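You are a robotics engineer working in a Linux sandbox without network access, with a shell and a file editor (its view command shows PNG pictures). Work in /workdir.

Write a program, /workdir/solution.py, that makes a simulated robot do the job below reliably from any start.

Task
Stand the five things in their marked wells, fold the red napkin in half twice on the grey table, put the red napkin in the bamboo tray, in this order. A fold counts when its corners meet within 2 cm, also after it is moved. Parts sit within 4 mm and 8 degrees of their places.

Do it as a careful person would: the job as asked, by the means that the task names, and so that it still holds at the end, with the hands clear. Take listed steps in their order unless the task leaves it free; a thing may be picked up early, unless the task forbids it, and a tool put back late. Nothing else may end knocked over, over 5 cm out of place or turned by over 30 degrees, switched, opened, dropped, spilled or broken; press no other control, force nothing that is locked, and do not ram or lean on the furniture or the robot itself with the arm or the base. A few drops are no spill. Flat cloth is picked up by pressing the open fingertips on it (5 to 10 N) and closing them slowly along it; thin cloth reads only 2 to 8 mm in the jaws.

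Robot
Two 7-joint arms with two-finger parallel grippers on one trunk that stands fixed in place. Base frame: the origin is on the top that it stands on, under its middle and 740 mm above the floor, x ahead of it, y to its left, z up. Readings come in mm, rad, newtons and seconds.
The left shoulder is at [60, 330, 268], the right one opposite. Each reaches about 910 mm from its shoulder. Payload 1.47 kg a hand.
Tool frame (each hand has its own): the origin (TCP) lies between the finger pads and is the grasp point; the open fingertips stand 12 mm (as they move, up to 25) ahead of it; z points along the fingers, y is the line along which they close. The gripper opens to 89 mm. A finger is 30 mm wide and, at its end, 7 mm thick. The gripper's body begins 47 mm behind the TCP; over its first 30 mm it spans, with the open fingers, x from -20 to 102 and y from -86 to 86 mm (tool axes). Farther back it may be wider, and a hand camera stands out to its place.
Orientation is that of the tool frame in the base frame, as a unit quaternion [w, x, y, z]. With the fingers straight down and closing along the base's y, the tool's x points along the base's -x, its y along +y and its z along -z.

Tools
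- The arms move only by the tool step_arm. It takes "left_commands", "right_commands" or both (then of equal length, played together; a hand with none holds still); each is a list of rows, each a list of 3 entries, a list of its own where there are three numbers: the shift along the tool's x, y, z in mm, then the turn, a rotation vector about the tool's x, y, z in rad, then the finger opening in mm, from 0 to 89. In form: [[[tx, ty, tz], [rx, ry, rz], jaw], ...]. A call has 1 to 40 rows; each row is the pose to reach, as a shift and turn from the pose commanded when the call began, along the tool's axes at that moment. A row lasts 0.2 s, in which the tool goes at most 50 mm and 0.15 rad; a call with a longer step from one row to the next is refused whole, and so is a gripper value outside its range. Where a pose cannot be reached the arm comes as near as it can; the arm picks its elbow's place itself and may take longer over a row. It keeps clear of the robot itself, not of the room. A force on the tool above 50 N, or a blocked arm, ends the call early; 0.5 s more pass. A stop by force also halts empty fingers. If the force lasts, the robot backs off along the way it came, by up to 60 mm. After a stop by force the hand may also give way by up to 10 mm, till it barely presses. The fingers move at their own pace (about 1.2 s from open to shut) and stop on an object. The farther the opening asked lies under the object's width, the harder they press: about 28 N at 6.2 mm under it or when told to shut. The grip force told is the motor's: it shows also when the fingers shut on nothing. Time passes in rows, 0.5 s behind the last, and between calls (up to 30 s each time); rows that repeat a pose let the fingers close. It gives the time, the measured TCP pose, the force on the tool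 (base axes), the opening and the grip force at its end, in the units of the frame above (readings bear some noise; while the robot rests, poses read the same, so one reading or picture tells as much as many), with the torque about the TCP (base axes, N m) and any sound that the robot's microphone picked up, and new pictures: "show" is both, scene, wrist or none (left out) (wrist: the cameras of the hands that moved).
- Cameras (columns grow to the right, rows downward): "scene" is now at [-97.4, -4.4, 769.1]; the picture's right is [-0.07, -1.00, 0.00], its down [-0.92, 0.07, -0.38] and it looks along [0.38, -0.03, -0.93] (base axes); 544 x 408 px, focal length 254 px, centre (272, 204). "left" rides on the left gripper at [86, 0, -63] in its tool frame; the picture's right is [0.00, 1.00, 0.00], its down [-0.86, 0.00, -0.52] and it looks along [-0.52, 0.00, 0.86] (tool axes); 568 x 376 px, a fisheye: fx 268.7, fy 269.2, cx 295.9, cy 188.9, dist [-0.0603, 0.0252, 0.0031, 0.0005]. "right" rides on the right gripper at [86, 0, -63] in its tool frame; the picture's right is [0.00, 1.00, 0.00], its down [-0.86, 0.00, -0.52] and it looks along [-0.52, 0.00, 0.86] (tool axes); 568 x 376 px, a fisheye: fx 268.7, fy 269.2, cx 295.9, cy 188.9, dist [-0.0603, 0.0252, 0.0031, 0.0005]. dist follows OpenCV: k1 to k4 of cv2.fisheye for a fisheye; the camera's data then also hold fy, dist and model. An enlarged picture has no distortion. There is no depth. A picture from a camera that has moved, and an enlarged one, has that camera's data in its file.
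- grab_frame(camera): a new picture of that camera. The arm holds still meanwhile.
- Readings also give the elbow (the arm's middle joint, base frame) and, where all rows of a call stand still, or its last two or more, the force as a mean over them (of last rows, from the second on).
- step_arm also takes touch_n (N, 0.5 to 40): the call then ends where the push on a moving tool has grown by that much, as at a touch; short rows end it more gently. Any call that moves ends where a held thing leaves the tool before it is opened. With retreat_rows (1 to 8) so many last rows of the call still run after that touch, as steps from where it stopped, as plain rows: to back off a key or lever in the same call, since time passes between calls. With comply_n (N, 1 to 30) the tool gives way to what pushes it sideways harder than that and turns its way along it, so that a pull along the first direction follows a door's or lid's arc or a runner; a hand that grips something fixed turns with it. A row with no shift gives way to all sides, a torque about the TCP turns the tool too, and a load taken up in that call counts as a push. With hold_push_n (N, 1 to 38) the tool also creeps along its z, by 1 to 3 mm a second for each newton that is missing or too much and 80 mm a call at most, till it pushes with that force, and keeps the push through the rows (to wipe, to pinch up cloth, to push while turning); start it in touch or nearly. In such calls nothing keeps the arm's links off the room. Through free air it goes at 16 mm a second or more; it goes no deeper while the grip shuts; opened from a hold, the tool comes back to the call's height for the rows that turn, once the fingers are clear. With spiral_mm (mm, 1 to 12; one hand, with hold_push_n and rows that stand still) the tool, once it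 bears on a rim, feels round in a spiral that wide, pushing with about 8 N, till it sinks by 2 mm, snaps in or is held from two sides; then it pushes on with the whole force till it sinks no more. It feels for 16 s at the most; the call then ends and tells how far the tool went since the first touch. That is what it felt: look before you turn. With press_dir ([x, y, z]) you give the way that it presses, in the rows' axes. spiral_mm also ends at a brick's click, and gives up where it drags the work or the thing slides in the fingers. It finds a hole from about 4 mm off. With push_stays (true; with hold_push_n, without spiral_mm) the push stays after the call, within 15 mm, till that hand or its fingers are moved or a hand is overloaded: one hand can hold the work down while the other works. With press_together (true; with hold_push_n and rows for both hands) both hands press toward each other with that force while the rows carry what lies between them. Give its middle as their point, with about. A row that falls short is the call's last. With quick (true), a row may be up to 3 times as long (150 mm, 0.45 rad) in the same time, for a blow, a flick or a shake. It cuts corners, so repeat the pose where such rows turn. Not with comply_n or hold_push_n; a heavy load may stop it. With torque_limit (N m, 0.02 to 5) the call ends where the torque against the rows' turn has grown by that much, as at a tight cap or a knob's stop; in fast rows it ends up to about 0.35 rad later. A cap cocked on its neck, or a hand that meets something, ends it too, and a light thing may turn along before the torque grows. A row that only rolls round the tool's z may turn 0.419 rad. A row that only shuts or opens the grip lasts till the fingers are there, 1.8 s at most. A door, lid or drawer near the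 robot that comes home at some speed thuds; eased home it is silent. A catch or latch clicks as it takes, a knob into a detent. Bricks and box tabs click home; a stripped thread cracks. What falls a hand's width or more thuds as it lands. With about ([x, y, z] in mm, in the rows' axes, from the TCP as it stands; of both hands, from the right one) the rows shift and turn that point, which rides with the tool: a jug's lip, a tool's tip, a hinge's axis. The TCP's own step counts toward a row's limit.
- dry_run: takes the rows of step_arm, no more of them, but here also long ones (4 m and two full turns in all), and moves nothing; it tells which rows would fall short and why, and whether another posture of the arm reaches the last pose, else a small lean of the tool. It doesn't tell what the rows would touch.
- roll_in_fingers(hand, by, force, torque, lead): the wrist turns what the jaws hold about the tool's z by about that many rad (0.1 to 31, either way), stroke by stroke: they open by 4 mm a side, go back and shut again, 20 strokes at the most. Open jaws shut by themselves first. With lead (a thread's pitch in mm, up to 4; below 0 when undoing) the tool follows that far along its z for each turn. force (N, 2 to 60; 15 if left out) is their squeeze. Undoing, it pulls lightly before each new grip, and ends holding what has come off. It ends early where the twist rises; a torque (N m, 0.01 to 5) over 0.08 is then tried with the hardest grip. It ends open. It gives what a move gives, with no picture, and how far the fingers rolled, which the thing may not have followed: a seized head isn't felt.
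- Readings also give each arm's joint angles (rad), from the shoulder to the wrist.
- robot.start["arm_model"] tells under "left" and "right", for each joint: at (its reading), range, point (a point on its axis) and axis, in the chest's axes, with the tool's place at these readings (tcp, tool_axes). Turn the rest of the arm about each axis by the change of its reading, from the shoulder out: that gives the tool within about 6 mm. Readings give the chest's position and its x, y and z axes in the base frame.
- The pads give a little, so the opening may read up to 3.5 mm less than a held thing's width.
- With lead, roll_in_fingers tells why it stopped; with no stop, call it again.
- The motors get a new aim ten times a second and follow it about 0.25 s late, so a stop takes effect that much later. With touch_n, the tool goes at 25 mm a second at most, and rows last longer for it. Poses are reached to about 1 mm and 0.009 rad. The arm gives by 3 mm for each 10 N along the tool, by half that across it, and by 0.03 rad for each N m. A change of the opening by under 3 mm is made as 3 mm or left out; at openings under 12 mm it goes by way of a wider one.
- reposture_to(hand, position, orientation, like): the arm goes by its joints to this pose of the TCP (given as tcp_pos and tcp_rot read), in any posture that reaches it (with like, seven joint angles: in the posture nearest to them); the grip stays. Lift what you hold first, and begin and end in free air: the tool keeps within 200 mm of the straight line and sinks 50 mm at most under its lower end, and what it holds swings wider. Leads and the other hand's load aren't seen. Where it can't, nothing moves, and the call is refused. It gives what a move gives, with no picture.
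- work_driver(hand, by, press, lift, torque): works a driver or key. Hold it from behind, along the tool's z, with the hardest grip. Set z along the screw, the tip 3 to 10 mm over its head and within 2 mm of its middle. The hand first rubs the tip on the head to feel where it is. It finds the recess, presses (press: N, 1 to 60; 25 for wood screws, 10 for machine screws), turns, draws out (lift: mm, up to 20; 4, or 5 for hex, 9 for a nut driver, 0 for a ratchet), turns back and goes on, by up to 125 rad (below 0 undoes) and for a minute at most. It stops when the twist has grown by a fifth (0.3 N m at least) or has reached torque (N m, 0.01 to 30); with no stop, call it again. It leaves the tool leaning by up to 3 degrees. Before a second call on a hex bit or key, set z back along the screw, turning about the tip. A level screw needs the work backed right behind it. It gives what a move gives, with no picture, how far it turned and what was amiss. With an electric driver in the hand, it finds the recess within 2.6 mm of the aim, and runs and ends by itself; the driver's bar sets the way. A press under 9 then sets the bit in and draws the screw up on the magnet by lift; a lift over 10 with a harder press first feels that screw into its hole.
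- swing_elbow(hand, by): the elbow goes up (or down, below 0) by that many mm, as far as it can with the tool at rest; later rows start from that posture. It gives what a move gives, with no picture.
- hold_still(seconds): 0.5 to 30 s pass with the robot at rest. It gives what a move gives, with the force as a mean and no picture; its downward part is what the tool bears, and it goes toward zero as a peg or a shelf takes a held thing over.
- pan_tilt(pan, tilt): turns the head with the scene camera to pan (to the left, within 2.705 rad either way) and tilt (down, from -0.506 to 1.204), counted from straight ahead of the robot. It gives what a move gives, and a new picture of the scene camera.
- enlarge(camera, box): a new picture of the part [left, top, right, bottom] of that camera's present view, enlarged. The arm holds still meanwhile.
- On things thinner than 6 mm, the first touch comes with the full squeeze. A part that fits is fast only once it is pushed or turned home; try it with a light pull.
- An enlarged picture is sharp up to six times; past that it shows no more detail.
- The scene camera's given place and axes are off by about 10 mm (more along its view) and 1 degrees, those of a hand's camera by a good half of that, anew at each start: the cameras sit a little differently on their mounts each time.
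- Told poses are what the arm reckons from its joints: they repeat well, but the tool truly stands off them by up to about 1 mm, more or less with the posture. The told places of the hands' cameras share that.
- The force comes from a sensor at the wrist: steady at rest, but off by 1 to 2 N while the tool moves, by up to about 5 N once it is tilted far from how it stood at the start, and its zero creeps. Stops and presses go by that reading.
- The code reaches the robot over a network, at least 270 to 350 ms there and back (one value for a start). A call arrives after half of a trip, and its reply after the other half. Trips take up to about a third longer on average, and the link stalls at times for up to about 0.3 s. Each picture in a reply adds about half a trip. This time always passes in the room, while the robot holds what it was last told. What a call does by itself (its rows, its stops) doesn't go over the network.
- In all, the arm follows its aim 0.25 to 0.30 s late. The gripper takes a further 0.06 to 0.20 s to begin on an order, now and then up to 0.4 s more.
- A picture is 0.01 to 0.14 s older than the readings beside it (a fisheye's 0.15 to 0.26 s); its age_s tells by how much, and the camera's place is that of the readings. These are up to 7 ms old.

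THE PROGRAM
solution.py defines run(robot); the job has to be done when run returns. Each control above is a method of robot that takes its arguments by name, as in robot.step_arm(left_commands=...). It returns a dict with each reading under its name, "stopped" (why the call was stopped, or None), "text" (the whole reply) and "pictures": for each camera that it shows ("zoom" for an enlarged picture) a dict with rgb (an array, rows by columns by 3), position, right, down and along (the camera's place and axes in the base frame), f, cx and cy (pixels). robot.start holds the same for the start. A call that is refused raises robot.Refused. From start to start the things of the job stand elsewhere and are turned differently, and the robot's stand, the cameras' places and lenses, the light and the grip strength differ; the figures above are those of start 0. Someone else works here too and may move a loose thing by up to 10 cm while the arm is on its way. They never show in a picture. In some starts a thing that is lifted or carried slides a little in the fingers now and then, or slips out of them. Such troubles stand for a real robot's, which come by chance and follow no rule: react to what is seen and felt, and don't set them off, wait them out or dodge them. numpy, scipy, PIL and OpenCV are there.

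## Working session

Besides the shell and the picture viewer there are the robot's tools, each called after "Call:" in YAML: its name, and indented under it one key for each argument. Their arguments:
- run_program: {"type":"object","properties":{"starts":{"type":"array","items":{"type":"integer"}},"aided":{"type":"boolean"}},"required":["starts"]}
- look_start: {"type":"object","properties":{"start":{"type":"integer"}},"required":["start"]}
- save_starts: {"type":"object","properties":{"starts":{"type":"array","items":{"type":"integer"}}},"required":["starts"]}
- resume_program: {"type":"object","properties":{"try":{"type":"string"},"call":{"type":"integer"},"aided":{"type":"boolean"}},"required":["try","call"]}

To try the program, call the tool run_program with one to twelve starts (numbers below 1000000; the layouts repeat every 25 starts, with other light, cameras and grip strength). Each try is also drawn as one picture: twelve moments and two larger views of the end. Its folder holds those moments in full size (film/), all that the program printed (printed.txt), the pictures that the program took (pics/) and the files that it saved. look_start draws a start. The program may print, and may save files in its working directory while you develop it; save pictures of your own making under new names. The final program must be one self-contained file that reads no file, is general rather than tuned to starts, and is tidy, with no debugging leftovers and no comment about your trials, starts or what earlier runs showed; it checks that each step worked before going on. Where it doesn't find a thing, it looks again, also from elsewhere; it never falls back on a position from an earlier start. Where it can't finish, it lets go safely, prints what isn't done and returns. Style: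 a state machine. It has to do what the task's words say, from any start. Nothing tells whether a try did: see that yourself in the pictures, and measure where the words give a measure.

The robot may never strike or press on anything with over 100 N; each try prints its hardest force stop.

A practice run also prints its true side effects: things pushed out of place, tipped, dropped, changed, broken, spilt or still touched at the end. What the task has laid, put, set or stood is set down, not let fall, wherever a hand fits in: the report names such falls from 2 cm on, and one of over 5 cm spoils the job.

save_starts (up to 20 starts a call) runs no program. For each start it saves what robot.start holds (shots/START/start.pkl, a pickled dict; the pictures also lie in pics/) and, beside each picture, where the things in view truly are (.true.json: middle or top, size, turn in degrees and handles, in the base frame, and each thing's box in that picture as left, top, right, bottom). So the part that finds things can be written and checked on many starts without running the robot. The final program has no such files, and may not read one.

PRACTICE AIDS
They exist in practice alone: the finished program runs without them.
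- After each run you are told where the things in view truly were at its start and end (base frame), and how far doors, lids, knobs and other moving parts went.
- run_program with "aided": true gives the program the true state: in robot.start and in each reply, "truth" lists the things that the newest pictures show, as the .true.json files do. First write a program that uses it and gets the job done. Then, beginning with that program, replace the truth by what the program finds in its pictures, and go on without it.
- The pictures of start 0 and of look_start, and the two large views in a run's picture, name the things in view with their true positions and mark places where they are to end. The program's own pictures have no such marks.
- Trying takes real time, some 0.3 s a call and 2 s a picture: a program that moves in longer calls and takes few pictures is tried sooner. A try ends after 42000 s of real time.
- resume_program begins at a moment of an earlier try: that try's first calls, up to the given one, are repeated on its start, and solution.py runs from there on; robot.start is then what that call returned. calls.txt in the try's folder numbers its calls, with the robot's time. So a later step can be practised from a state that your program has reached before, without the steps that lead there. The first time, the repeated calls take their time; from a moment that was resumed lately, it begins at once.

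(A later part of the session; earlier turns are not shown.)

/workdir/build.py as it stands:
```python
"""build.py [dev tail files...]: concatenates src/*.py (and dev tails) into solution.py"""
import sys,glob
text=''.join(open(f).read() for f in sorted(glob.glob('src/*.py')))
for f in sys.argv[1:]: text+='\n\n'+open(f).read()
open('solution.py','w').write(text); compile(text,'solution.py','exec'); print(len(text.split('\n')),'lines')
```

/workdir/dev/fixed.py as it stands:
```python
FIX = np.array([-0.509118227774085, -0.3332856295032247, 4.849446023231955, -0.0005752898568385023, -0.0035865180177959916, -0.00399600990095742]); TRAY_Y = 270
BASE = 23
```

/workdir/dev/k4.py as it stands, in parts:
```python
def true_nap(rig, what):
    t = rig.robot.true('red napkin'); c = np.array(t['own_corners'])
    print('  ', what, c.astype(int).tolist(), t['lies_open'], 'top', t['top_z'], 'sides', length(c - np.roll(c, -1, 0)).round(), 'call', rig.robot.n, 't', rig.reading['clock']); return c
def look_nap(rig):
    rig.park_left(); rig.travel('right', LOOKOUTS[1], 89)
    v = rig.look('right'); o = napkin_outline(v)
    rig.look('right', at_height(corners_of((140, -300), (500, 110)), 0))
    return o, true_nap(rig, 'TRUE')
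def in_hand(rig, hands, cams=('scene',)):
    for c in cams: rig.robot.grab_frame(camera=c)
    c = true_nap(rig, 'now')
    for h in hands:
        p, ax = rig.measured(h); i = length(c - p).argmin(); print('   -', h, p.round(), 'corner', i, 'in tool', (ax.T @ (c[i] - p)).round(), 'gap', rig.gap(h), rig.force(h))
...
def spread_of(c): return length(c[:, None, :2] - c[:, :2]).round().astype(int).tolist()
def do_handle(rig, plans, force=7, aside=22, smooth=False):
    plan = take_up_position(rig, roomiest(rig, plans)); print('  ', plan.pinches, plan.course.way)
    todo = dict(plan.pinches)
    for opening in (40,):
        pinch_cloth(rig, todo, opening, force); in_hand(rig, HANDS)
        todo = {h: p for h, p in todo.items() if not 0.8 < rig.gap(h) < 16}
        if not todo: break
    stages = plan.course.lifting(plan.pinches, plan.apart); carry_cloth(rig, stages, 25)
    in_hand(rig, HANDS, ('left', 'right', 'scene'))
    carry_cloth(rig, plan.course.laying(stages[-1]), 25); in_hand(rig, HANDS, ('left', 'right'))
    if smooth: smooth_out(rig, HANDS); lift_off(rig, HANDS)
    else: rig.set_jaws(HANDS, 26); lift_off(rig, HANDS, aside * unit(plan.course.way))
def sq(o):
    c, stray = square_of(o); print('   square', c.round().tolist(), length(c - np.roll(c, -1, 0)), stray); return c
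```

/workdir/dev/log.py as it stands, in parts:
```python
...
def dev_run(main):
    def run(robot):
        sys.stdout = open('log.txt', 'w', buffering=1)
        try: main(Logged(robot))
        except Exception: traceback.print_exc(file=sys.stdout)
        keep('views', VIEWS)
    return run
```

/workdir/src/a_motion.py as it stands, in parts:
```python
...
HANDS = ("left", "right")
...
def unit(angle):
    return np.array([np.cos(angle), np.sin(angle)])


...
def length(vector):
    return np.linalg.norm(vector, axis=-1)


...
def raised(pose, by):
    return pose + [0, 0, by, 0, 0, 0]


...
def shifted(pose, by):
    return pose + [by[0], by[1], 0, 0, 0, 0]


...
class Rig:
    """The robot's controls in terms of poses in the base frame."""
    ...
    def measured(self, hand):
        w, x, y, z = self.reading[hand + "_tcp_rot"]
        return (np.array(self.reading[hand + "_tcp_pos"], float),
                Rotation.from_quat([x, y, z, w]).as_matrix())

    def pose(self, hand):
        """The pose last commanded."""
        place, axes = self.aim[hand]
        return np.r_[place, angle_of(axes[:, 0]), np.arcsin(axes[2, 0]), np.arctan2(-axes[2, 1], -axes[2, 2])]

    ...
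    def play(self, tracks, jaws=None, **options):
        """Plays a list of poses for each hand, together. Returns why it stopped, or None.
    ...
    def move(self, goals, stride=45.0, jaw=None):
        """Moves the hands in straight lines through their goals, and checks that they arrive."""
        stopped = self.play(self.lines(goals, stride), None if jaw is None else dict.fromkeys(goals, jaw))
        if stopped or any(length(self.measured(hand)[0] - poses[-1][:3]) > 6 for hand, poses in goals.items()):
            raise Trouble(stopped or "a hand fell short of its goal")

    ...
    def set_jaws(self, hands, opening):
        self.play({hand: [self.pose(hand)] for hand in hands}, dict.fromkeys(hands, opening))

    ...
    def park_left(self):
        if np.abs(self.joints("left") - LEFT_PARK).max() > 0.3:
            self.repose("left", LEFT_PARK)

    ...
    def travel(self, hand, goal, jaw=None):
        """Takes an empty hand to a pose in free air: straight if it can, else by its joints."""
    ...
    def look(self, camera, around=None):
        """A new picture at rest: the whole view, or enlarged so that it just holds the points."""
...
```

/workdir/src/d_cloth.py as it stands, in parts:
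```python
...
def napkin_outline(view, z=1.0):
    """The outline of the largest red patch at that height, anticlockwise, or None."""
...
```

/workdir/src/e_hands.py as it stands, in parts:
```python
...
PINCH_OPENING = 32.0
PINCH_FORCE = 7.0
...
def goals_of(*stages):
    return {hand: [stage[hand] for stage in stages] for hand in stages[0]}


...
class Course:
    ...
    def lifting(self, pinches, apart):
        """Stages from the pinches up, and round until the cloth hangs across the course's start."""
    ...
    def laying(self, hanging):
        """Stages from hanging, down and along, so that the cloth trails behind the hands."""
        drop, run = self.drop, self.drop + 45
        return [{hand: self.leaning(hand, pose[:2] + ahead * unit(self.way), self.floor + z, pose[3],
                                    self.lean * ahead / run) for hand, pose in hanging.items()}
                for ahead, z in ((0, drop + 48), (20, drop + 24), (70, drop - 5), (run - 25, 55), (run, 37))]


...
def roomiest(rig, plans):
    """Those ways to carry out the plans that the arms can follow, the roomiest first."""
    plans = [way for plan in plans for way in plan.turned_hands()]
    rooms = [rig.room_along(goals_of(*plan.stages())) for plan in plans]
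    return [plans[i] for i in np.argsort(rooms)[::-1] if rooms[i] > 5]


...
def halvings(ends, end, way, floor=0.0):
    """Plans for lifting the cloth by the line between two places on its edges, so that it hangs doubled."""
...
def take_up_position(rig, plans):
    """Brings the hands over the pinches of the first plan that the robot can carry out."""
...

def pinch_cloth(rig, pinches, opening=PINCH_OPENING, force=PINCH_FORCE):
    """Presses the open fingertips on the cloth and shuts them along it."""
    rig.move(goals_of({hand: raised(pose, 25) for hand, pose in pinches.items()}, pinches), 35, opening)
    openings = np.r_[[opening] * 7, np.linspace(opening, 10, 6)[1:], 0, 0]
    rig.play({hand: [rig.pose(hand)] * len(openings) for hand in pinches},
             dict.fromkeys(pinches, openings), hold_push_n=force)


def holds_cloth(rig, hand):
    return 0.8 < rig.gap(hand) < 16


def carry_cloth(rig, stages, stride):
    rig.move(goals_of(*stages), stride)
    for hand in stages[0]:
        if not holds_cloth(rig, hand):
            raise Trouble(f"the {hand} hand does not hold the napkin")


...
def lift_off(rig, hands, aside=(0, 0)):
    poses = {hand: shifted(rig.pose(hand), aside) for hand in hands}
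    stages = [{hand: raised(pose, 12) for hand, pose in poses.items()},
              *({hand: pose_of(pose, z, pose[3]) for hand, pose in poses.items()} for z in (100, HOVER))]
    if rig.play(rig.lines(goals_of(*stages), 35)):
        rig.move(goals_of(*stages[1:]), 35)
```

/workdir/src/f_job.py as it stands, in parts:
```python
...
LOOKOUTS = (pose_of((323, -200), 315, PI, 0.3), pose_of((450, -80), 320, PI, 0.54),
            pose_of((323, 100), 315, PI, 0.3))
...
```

View /workdir/pics/a.png

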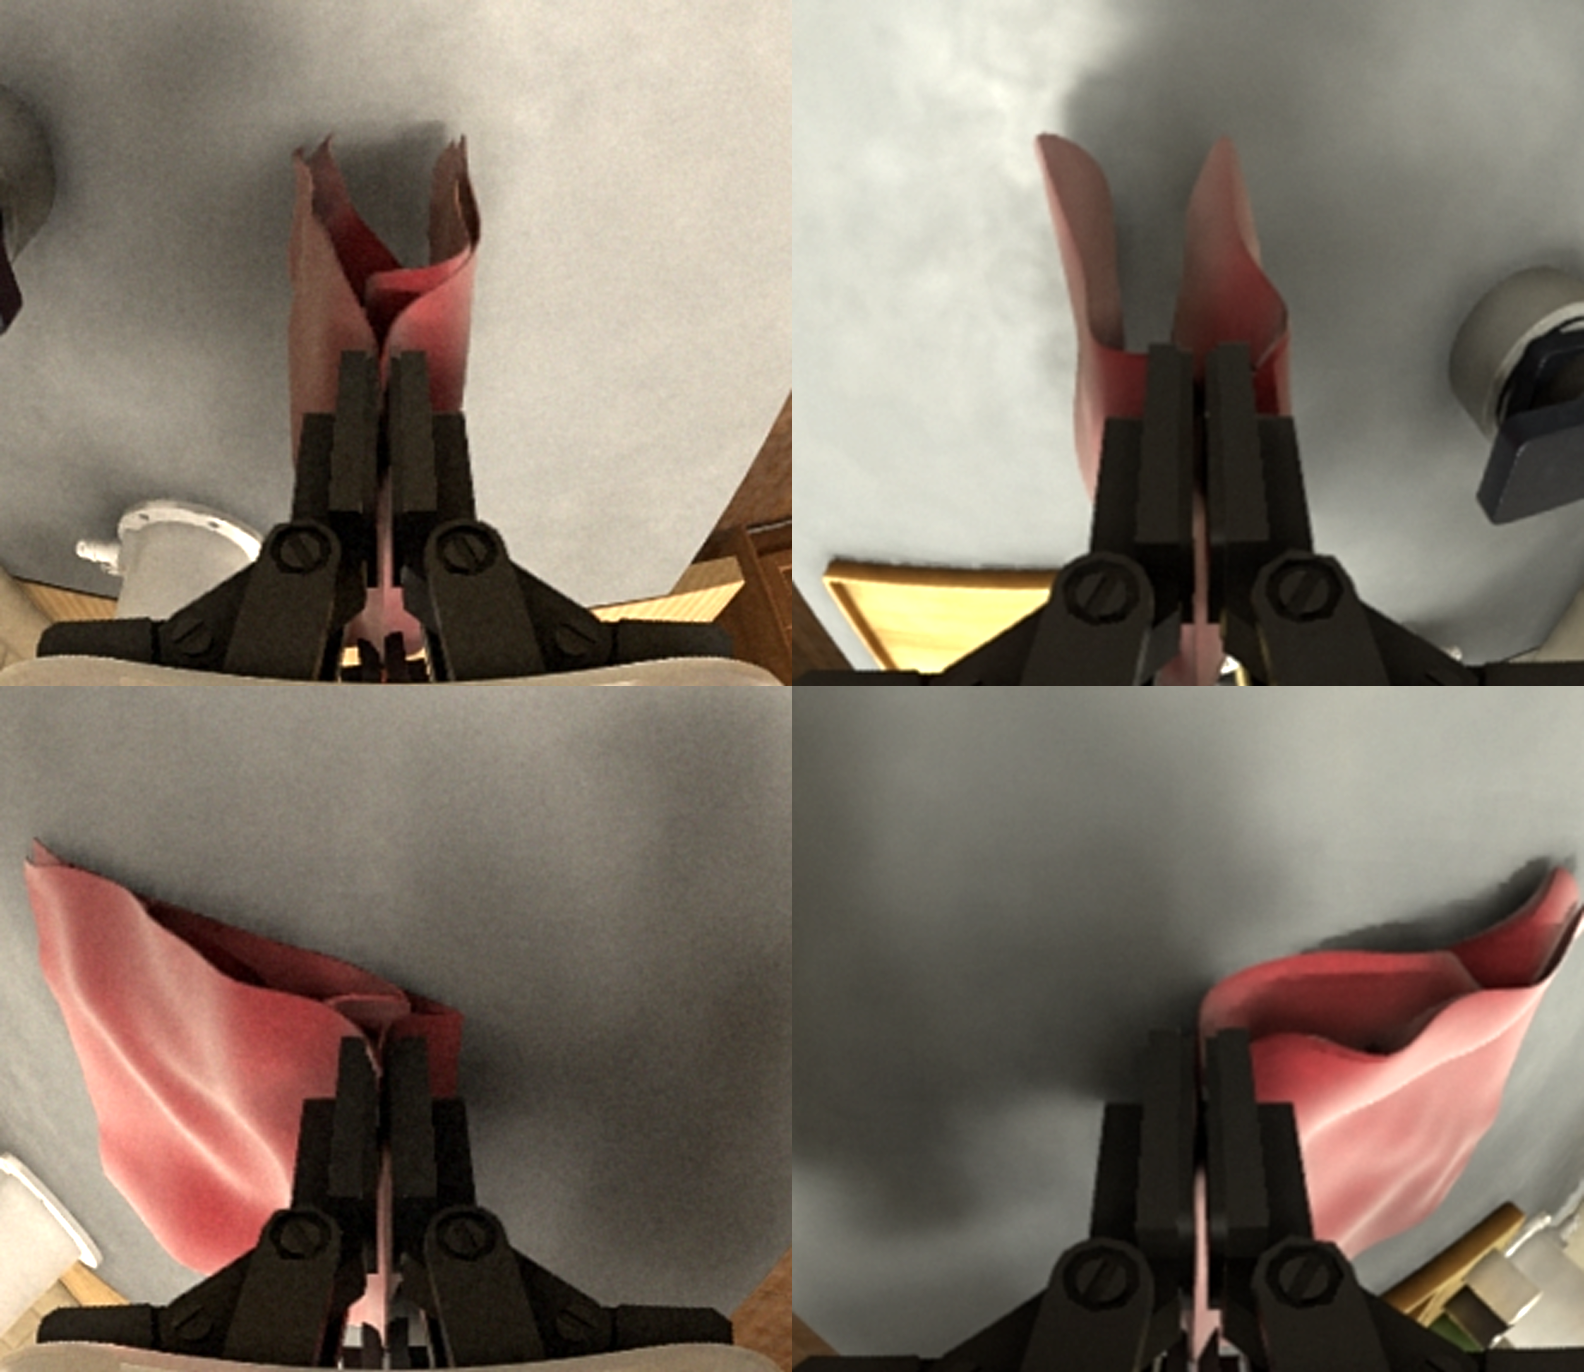

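```bash
cd /workdir; python3 - <<'E'
import cv2,numpy as np
ims=[cv2.imread(f'runs/{n}.png') for n in ('026_start0/pics/289_left','026_start0/pics/290_right','026_start0/pics/293_left','026_start0/pics/294_right','027_start0/pics/318_left','027_start0/pics/319_right')]
ims=[cv2.resize(i[90:376,150:440],None,fx=1.8,fy=1.8,interpolation=cv2.INTER_CUBIC) for i in ims]
cv2.imwrite('pics/a.png',np.clip(np.vstack([np.hstack(ims[:3]),np.hstack(ims[3:])])*1.4,0,255).astype('u1'))
E
```

```text
(no output)
```

View /workdir/pics/a.png

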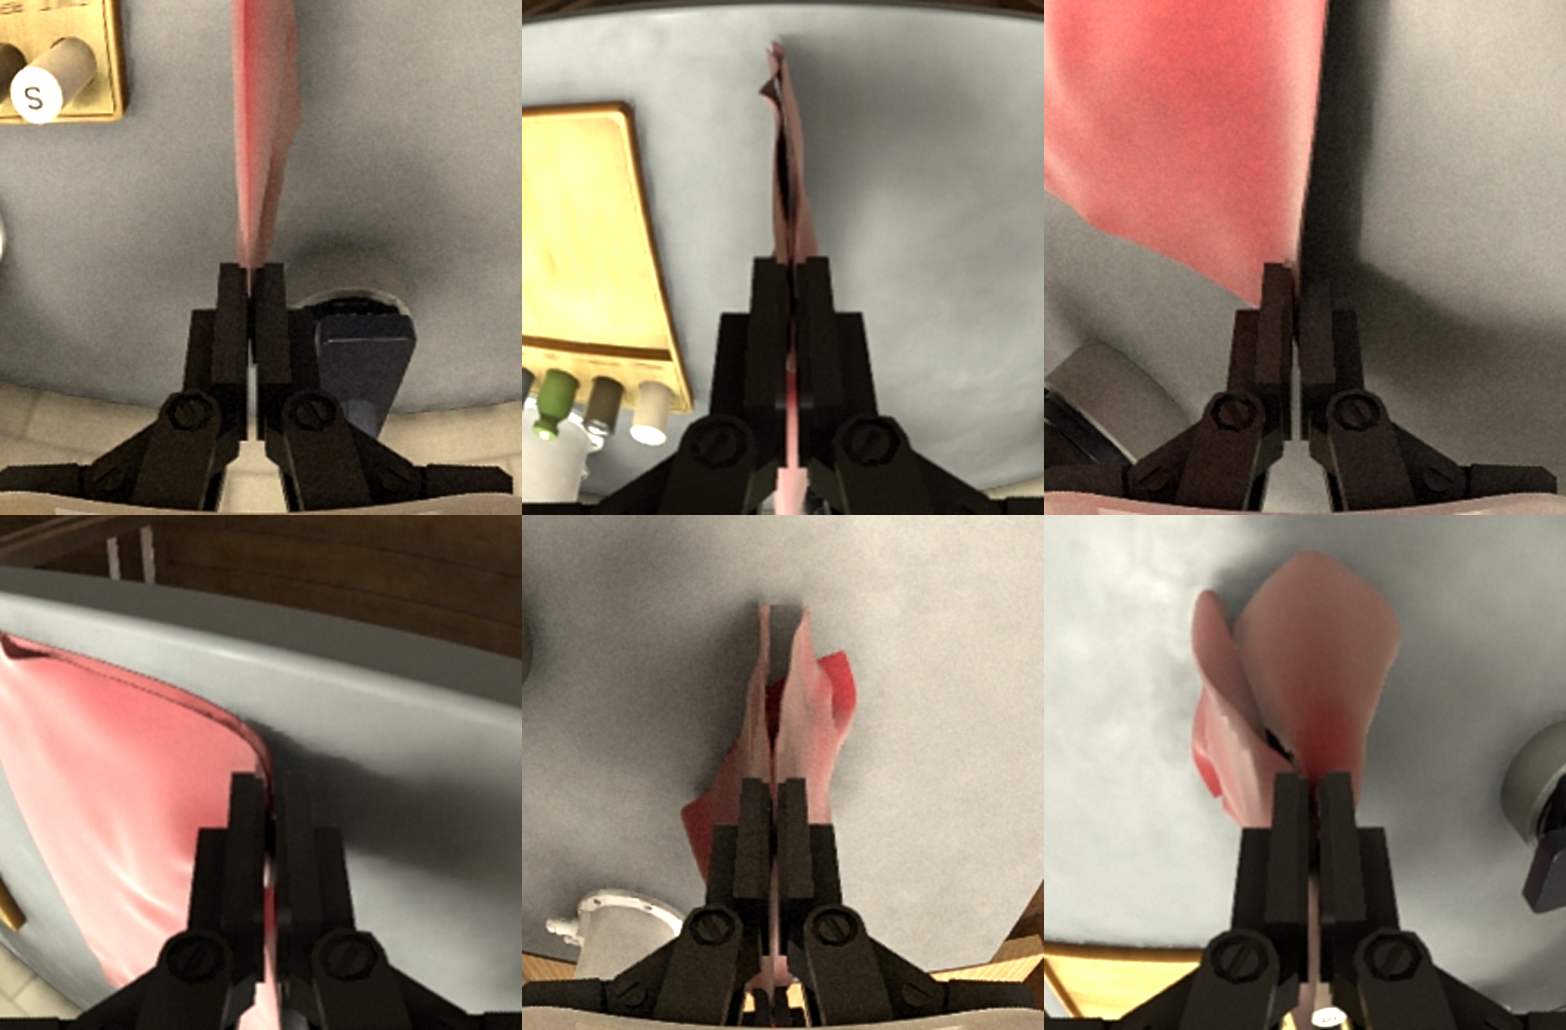

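```bash
cd /workdir; python3 - <<'E'
s=open('src/e_hands.py').read()
a=s.index("def pinch_cloth"); b=s.index("def holds_cloth")
s=s[:a]+'''def pinch_cloth(rig, pinches, opening=PINCH_OPENING, force=PINCH_FORCE, drift=(0, 0)):
    """Presses the open fingertips on the cloth and shuts them along it, while the hands drift."""
    rig.move(goals_of({hand: raised(pose, 25) for hand, pose in pinches.items()}, pinches), 35, opening)
    openings = np.r_[[opening] * 7, np.linspace(opening, 0, int(opening / 5) + 1)[1:], 0]
    rig.play({hand: [shifted(rig.pose(hand), np.multiply(drift, 1 - now / opening)) for now in openings]
              for hand in pinches}, dict.fromkeys(pinches, openings), hold_push_n=force)
    rig.play({hand: [raised(rig.pose(hand), 14)] for hand in pinches})
    rig.aim.update({hand: rig.measured(hand) for hand in pinches})


'''+s[b:]
open('src/e_hands.py','w').write(s)
s=open('dev/k4.py').read()
a=s.index("def do_handle"); b=s.index("def sq(")
s=s[:a]+'''def do_handle(rig, plans, opening, force=7, aside=22, drift=(0, 0)):
    plan = take_up_position(rig, roomiest(rig, plans)); print('  ', plan.pinches, plan.course.way)
    pinch_cloth(rig, plan.pinches, opening, force, drift); in_hand(rig, HANDS); print('   gf', [rig.reading[h + '_grip_force'] for h in HANDS])
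    stages = plan.course.lifting({h: shifted(p, drift) for h, p in plan.pinches.items()}, plan.apart); carry_cloth(rig, stages, 25)
    in_hand(rig, HANDS, ('left', 'right'))
    carry_cloth(rig, plan.course.laying(stages[-1]), 25); in_hand(rig, HANDS, ('left', 'right'))
    rig.set_jaws(HANDS, 26); lift_off(rig, HANDS, aside * unit(plan.course.way))
'''+s[b:]
open('dev/k4.py','w').write(s)
E
cat > dev/m.py <<'E'
def main(robot):
    rig = Rig(robot); rig.fix['right'] = FIX; rig.tag = 'nap'
    o = napkin_outline(rig.look('right')); q = sq(o)
    i = length(q - np.roll(q, -1, 0)).argmax(); q = np.roll(q, -i, 0)
    do_handle(rig, halvings(np.array([q[:2].mean(0), q[2:].mean(0)]), (410, -50), 0), 58, 8)
    o, c = look_nap(rig); print(spread_of(c)); q = sq(o)
    if np.max(spread_of(c)) > 40: return
    i = (q + np.roll(q, -1, 0))[:, 0].argmax(); q = np.roll(q, -i, 0)
    do_handle(rig, halvings(q[:2] - (8, 0), (408, 250), 0, 5.0), 40, 8, 8, (-18, 0))
    rig.park_left(); rig.travel('right', LOOKOUTS[2], 89); rig.look('right'); print(spread_of(true_nap(rig, 'END')))
run = dev_run(main)
E
python3 build.py dev/log.py dev/fixed.py dev/k4.py dev/m.py
```

```text
1446 lines
```

Call:
resume_program:
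  try: "027_start0"
  call: 261
  aided: true

```text
start 0: the program ran to its end; ended at 589 s after 47 calls; force stops 0; side effects: none; picture: runs/031_start0/film.png
truly, at the start (base frame, mm): salt shaker middle [89.0, -233.0, 32.0], turned -155.0 degrees; pepper shaker middle [356.0, -372.0, 32.0], turned -31.0 degrees; oil cruet middle [430.0, -299.0, 38.0], turned -31.0 degrees; toothpick case middle [225.0, -190.0, 36.0], turned 85.0 degrees; water cup middle [337.0, -213.0, 36.0], turned -119.0 degrees; red napkin middle [321.0, -45.0, 18.0], its own corners [[302.0, -93.0, 1.0], [224.0, -34.0, 17.0], [289.0, 75.0, 1.0], [430.0, -140.0, 3.0]], 32% lying open; grey table top [153.0, -15.0, 0.0], turned -90.0 degrees; taste tray top [341.0, 270.0, 5.0], turned 90.0 degrees; hand grip middle [285.0, -560.0, 6.0], turned 90.0 degrees; bamboo tray middle [301.0, 270.0, 10.0], turned 90.0 degrees; seed catcher middle [285.0, -655.0, 10.0], turned 90.0 degrees; cap nut middle [195.0, -555.0, 9.0], turned -90.0 degrees
truly, at the end (base frame, mm): salt shaker middle [188.0, 170.0, 37.0], turned 92.0 degrees; pepper shaker middle [188.0, 216.0, 37.0], turned 9.0 degrees; oil cruet middle [187.0, 265.0, 43.0], turned -28.0 degrees; toothpick case middle [188.0, 309.0, 41.0], turned 60.0 degrees; water cup middle [188.0, 360.0, 41.0], turned -108.0 degrees; red napkin middle [332.0, 254.0, 8.0], its own corners [[247.0, 330.0, 6.0], [247.0, 328.0, 7.0], [267.0, 341.0, 8.0], [253.0, 323.0, 6.0]], 27% lying open; grey table top [153.0, -15.0, 0.0], turned -90.0 degrees; taste tray top [340.0, 270.0, 5.0], turned 90.0 degrees; red mailer left inner wall middle [345.0, 624.0, 2.0], turned to 0.0 degrees (shut 90.0, open 0.0); red mailer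 left wall top middle [345.0, 657.0, 2.0], turned to 0.0 degrees (shut 90.0, open 0.0); red mailer left outer wall middle [345.0, 691.0, 2.0], turned to -0.0 degrees (shut 90.0, open 0.0); red mailer left front ear middle [426.0, 702.0, 2.0], turned to -0.0 degrees (shut 90.0, open 0.0); sea salt tin middle [301.0, 525.0, 9.0], turned 176.0 degrees; red mailer left back ear middle [263.0, 702.0, 2.0], turned to 0.0 degrees (shut 90.0, open 0.0); red mailer middle [345.0, 810.0, 2.0], turned 90.0 degrees; red mailer front wall middle [427.0, 810.0, 2.0], turned to 0.0 degrees (shut 90.0, open 0.0)
truly, parts that move: red mailer left inner wall turns from 90 (shut) to 0 (open) degrees: 0 at the start, 0 to 0 on the way, 0 at the end; red mailer left wall top turns from 90 (shut) to 0 (open) degrees: 0 at the start, 0 to 0 on the way, 0 at the end; red mailer left outer wall turns from 90 (shut) to 0 (open) degrees: -0 at the start, -0 to -0 on the way, -0 at the end; red mailer left front ear turns from 90 (shut) to 0 (open) degrees: -0 at the start, -0 to -0 on the way, -0 at the end; red mailer left back ear turns from 90 (shut) to 0 (open) degrees: 0 at the start, 0 to 0 on the way, 0 at the end; red mailer front wall turns from 90 (shut) to 0 (open) degrees: 0 at the start, 0 to 0 on the way, 0 at the end; red mailer left lid wing turns from 90 (shut) to 0 (open) degrees: 0 at the start, 0 to 0 on the way, 0 at the end; red mailer back wall turns from 90 (shut) to 0 (open) degrees: -0 at the start, -0 to -0 on the way, -0 at the end
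```

```bash
cd /workdir; cut -c1-190 runs/031_start0/log.txt; cat > dev/hands.py <<'E'
import cv2,numpy as np,glob,sys,os
fs=sorted(glob.glob(f'runs/{sys.argv[1]}/pics/*.png'))
fs=[f for f in fs if 'scene' not in f][int(sys.argv[2]) if len(sys.argv)>2 else 0:][:15]
t=[]
for f in fs:
    i=cv2.imread(f); i=i[60:376,140:456] if 'zoom' not in f else i
    i=np.clip(cv2.resize(i,(340,340),interpolation=cv2.INTER_AREA)*1.3,0,255).astype('u1'); cv2.putText(i,os.path.basename(f)[:-4],(3,14),0,0.5,(0,255,0),1); t.append(i)
while len(t)%5: t.append(t[0]*0)
cv2.imwrite('pics/m.png',np.vstack([np.hstack(t[k:k+5]) for k in range(0,len(t),5)]))
E
python3 dev/hands.py 031_start0 2
```

```text
   square [[148.0, 23.0], [150.0, -144.0], [484.0, -143.0], [484.0, 23.0]] [167.   333.96 165.46 335.93] 5.04737089209965
   {'left': array([316.42,   6.7 ,  33.  ,   1.57,   0.  ,   0.  ]), 'right': array([ 316.62, -127.52,   33.  ,   -1.57,    0.  ,    0.  ])} 0
   now [[467, 19, 1], [174, 31, 1], [191, 36, 2], [463, 16, 2]] 0.44 top 34.0 sides [293.  18. 273.   5.] call 11 t 501.1
   - left [316.   7.  36.] corner 2 in tool [  30. -125.   35.] gap 4.4 [ 0.1 -1.1 -0.3]
   - right [ 316. -128.   36.] corner 3 in tool [-143. -147.   35.] gap 2.4 [ 0.   0.  -0.2]
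   gf [5.6, 27.7]
   now [[221, 32, 19], [214, 34, 21], [211, 38, 31], [229, 28, 23]] 0.06 top 189.0 sides [ 8. 11. 22. 10.] call 14 t 505.2
   - left [215.  16. 198.] corner 2 in tool [ 22.  -3. 167.] gap 4.4 [ 0.6 -0.5 -0.4]
   - right [ 216. -114.  199.] corner 3 in tool [-168.  -31.  150.] gap 2.4 [0.3 0.3 0. ]
   now [[254, 39, 1], [253, 40, 1], [262, 43, 3], [268, 35, 1]] 0.25 top 29.0 sides [ 1. 10. 10. 15.] call 17 t 510.1
   - left [410.  15.  37.] corner 3 in tool [  19. -108.   99.] gap 4.0 [ 0.4 -0.2 -0.3]
   - right [ 410. -116.   36.] corner 3 in tool [-151.  108.   99.] gap 2.4 [-0.1  0.1 -0.1]
   TRUE [[252, 38, 1], [251, 40, 1], [260, 42, 3], [266, 35, 1]] 0.26 top 19.0 sides [ 2.  9.  9. 14.] call 26 t 533.2
[[0, 2, 9, 14], [2, 0, 9, 16], [9, 9, 0, 9], [14, 16, 9, 0]]
   square [[245.0, -130.0], [413.0, -126.0], [418.0, 36.0], [251.0, 45.0]] [168.4  162.82 167.89 174.66] 8.731274784968937
   {'left': array([409.78,  20.47,  33.  ,   1.54,   0.  ,   0.  ]), 'right': array([ 405.87, -110.29,   33.  ,    4.68,    0.  ,    0.  ])} 0
   now [[247, 43, 1], [246, 45, 1], [264, 52, 3], [261, 39, 1]] 0.24 top 29.0 sides [ 2. 19. 13. 15.] call 34 t 556.4
   - left [392.  20.  37.] corner 2 in tool [  28. -128.   34.] gap 4.0 [ 0.2 -0.8 -0.2]
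   - right [ 388. -110.   36.] corner 3 in tool [-145.  132.   36.] gap 2.8 [ 0.  -0.1 -0.2]
   gf [27.8, 28.0]
   now [[220, 340, 31], [216, 338, 32], [186, 330, 60], [218, 331, 32]] 0.06 top 193.0 sides [ 5. 42. 43.  9.] call 37 t 562.2
   - left [212. 315. 202.] corner 2 in tool [  5.  69. 128.] gap 4.0 [-0.1 -0.2 -0.2]
   - right [212. 187. 202.] corner 2 in tool [-144.   26.  142.] gap 2.8 [ 0.2  0.1 -0.3]
   now [[248, 330, 6], [247, 328, 7], [268, 341, 7], [253, 323, 6]] 0.25 top 38.0 sides [ 2. 25. 23.  9.] call 40 t 567.7
   - left [408. 314.  40.] corner 2 in tool [  27. -107.   96.] gap 4.0 [-0.5 -0.4  0.1]
   - right [406. 186.  41.] corner 3 in tool [-120.  132.  107.] gap 2.8 [0.3 0.1 0. ]
   END [[247, 330, 6], [247, 328, 7], [267, 341, 8], [253, 323, 6]] 0.27 top 24.0 sides [ 2. 24. 23.  9.] call 47 t 588.5
[[0, 2, 23, 9], [2, 0, 24, 8], [23, 24, 0, 23], [9, 8, 23, 0]]
```

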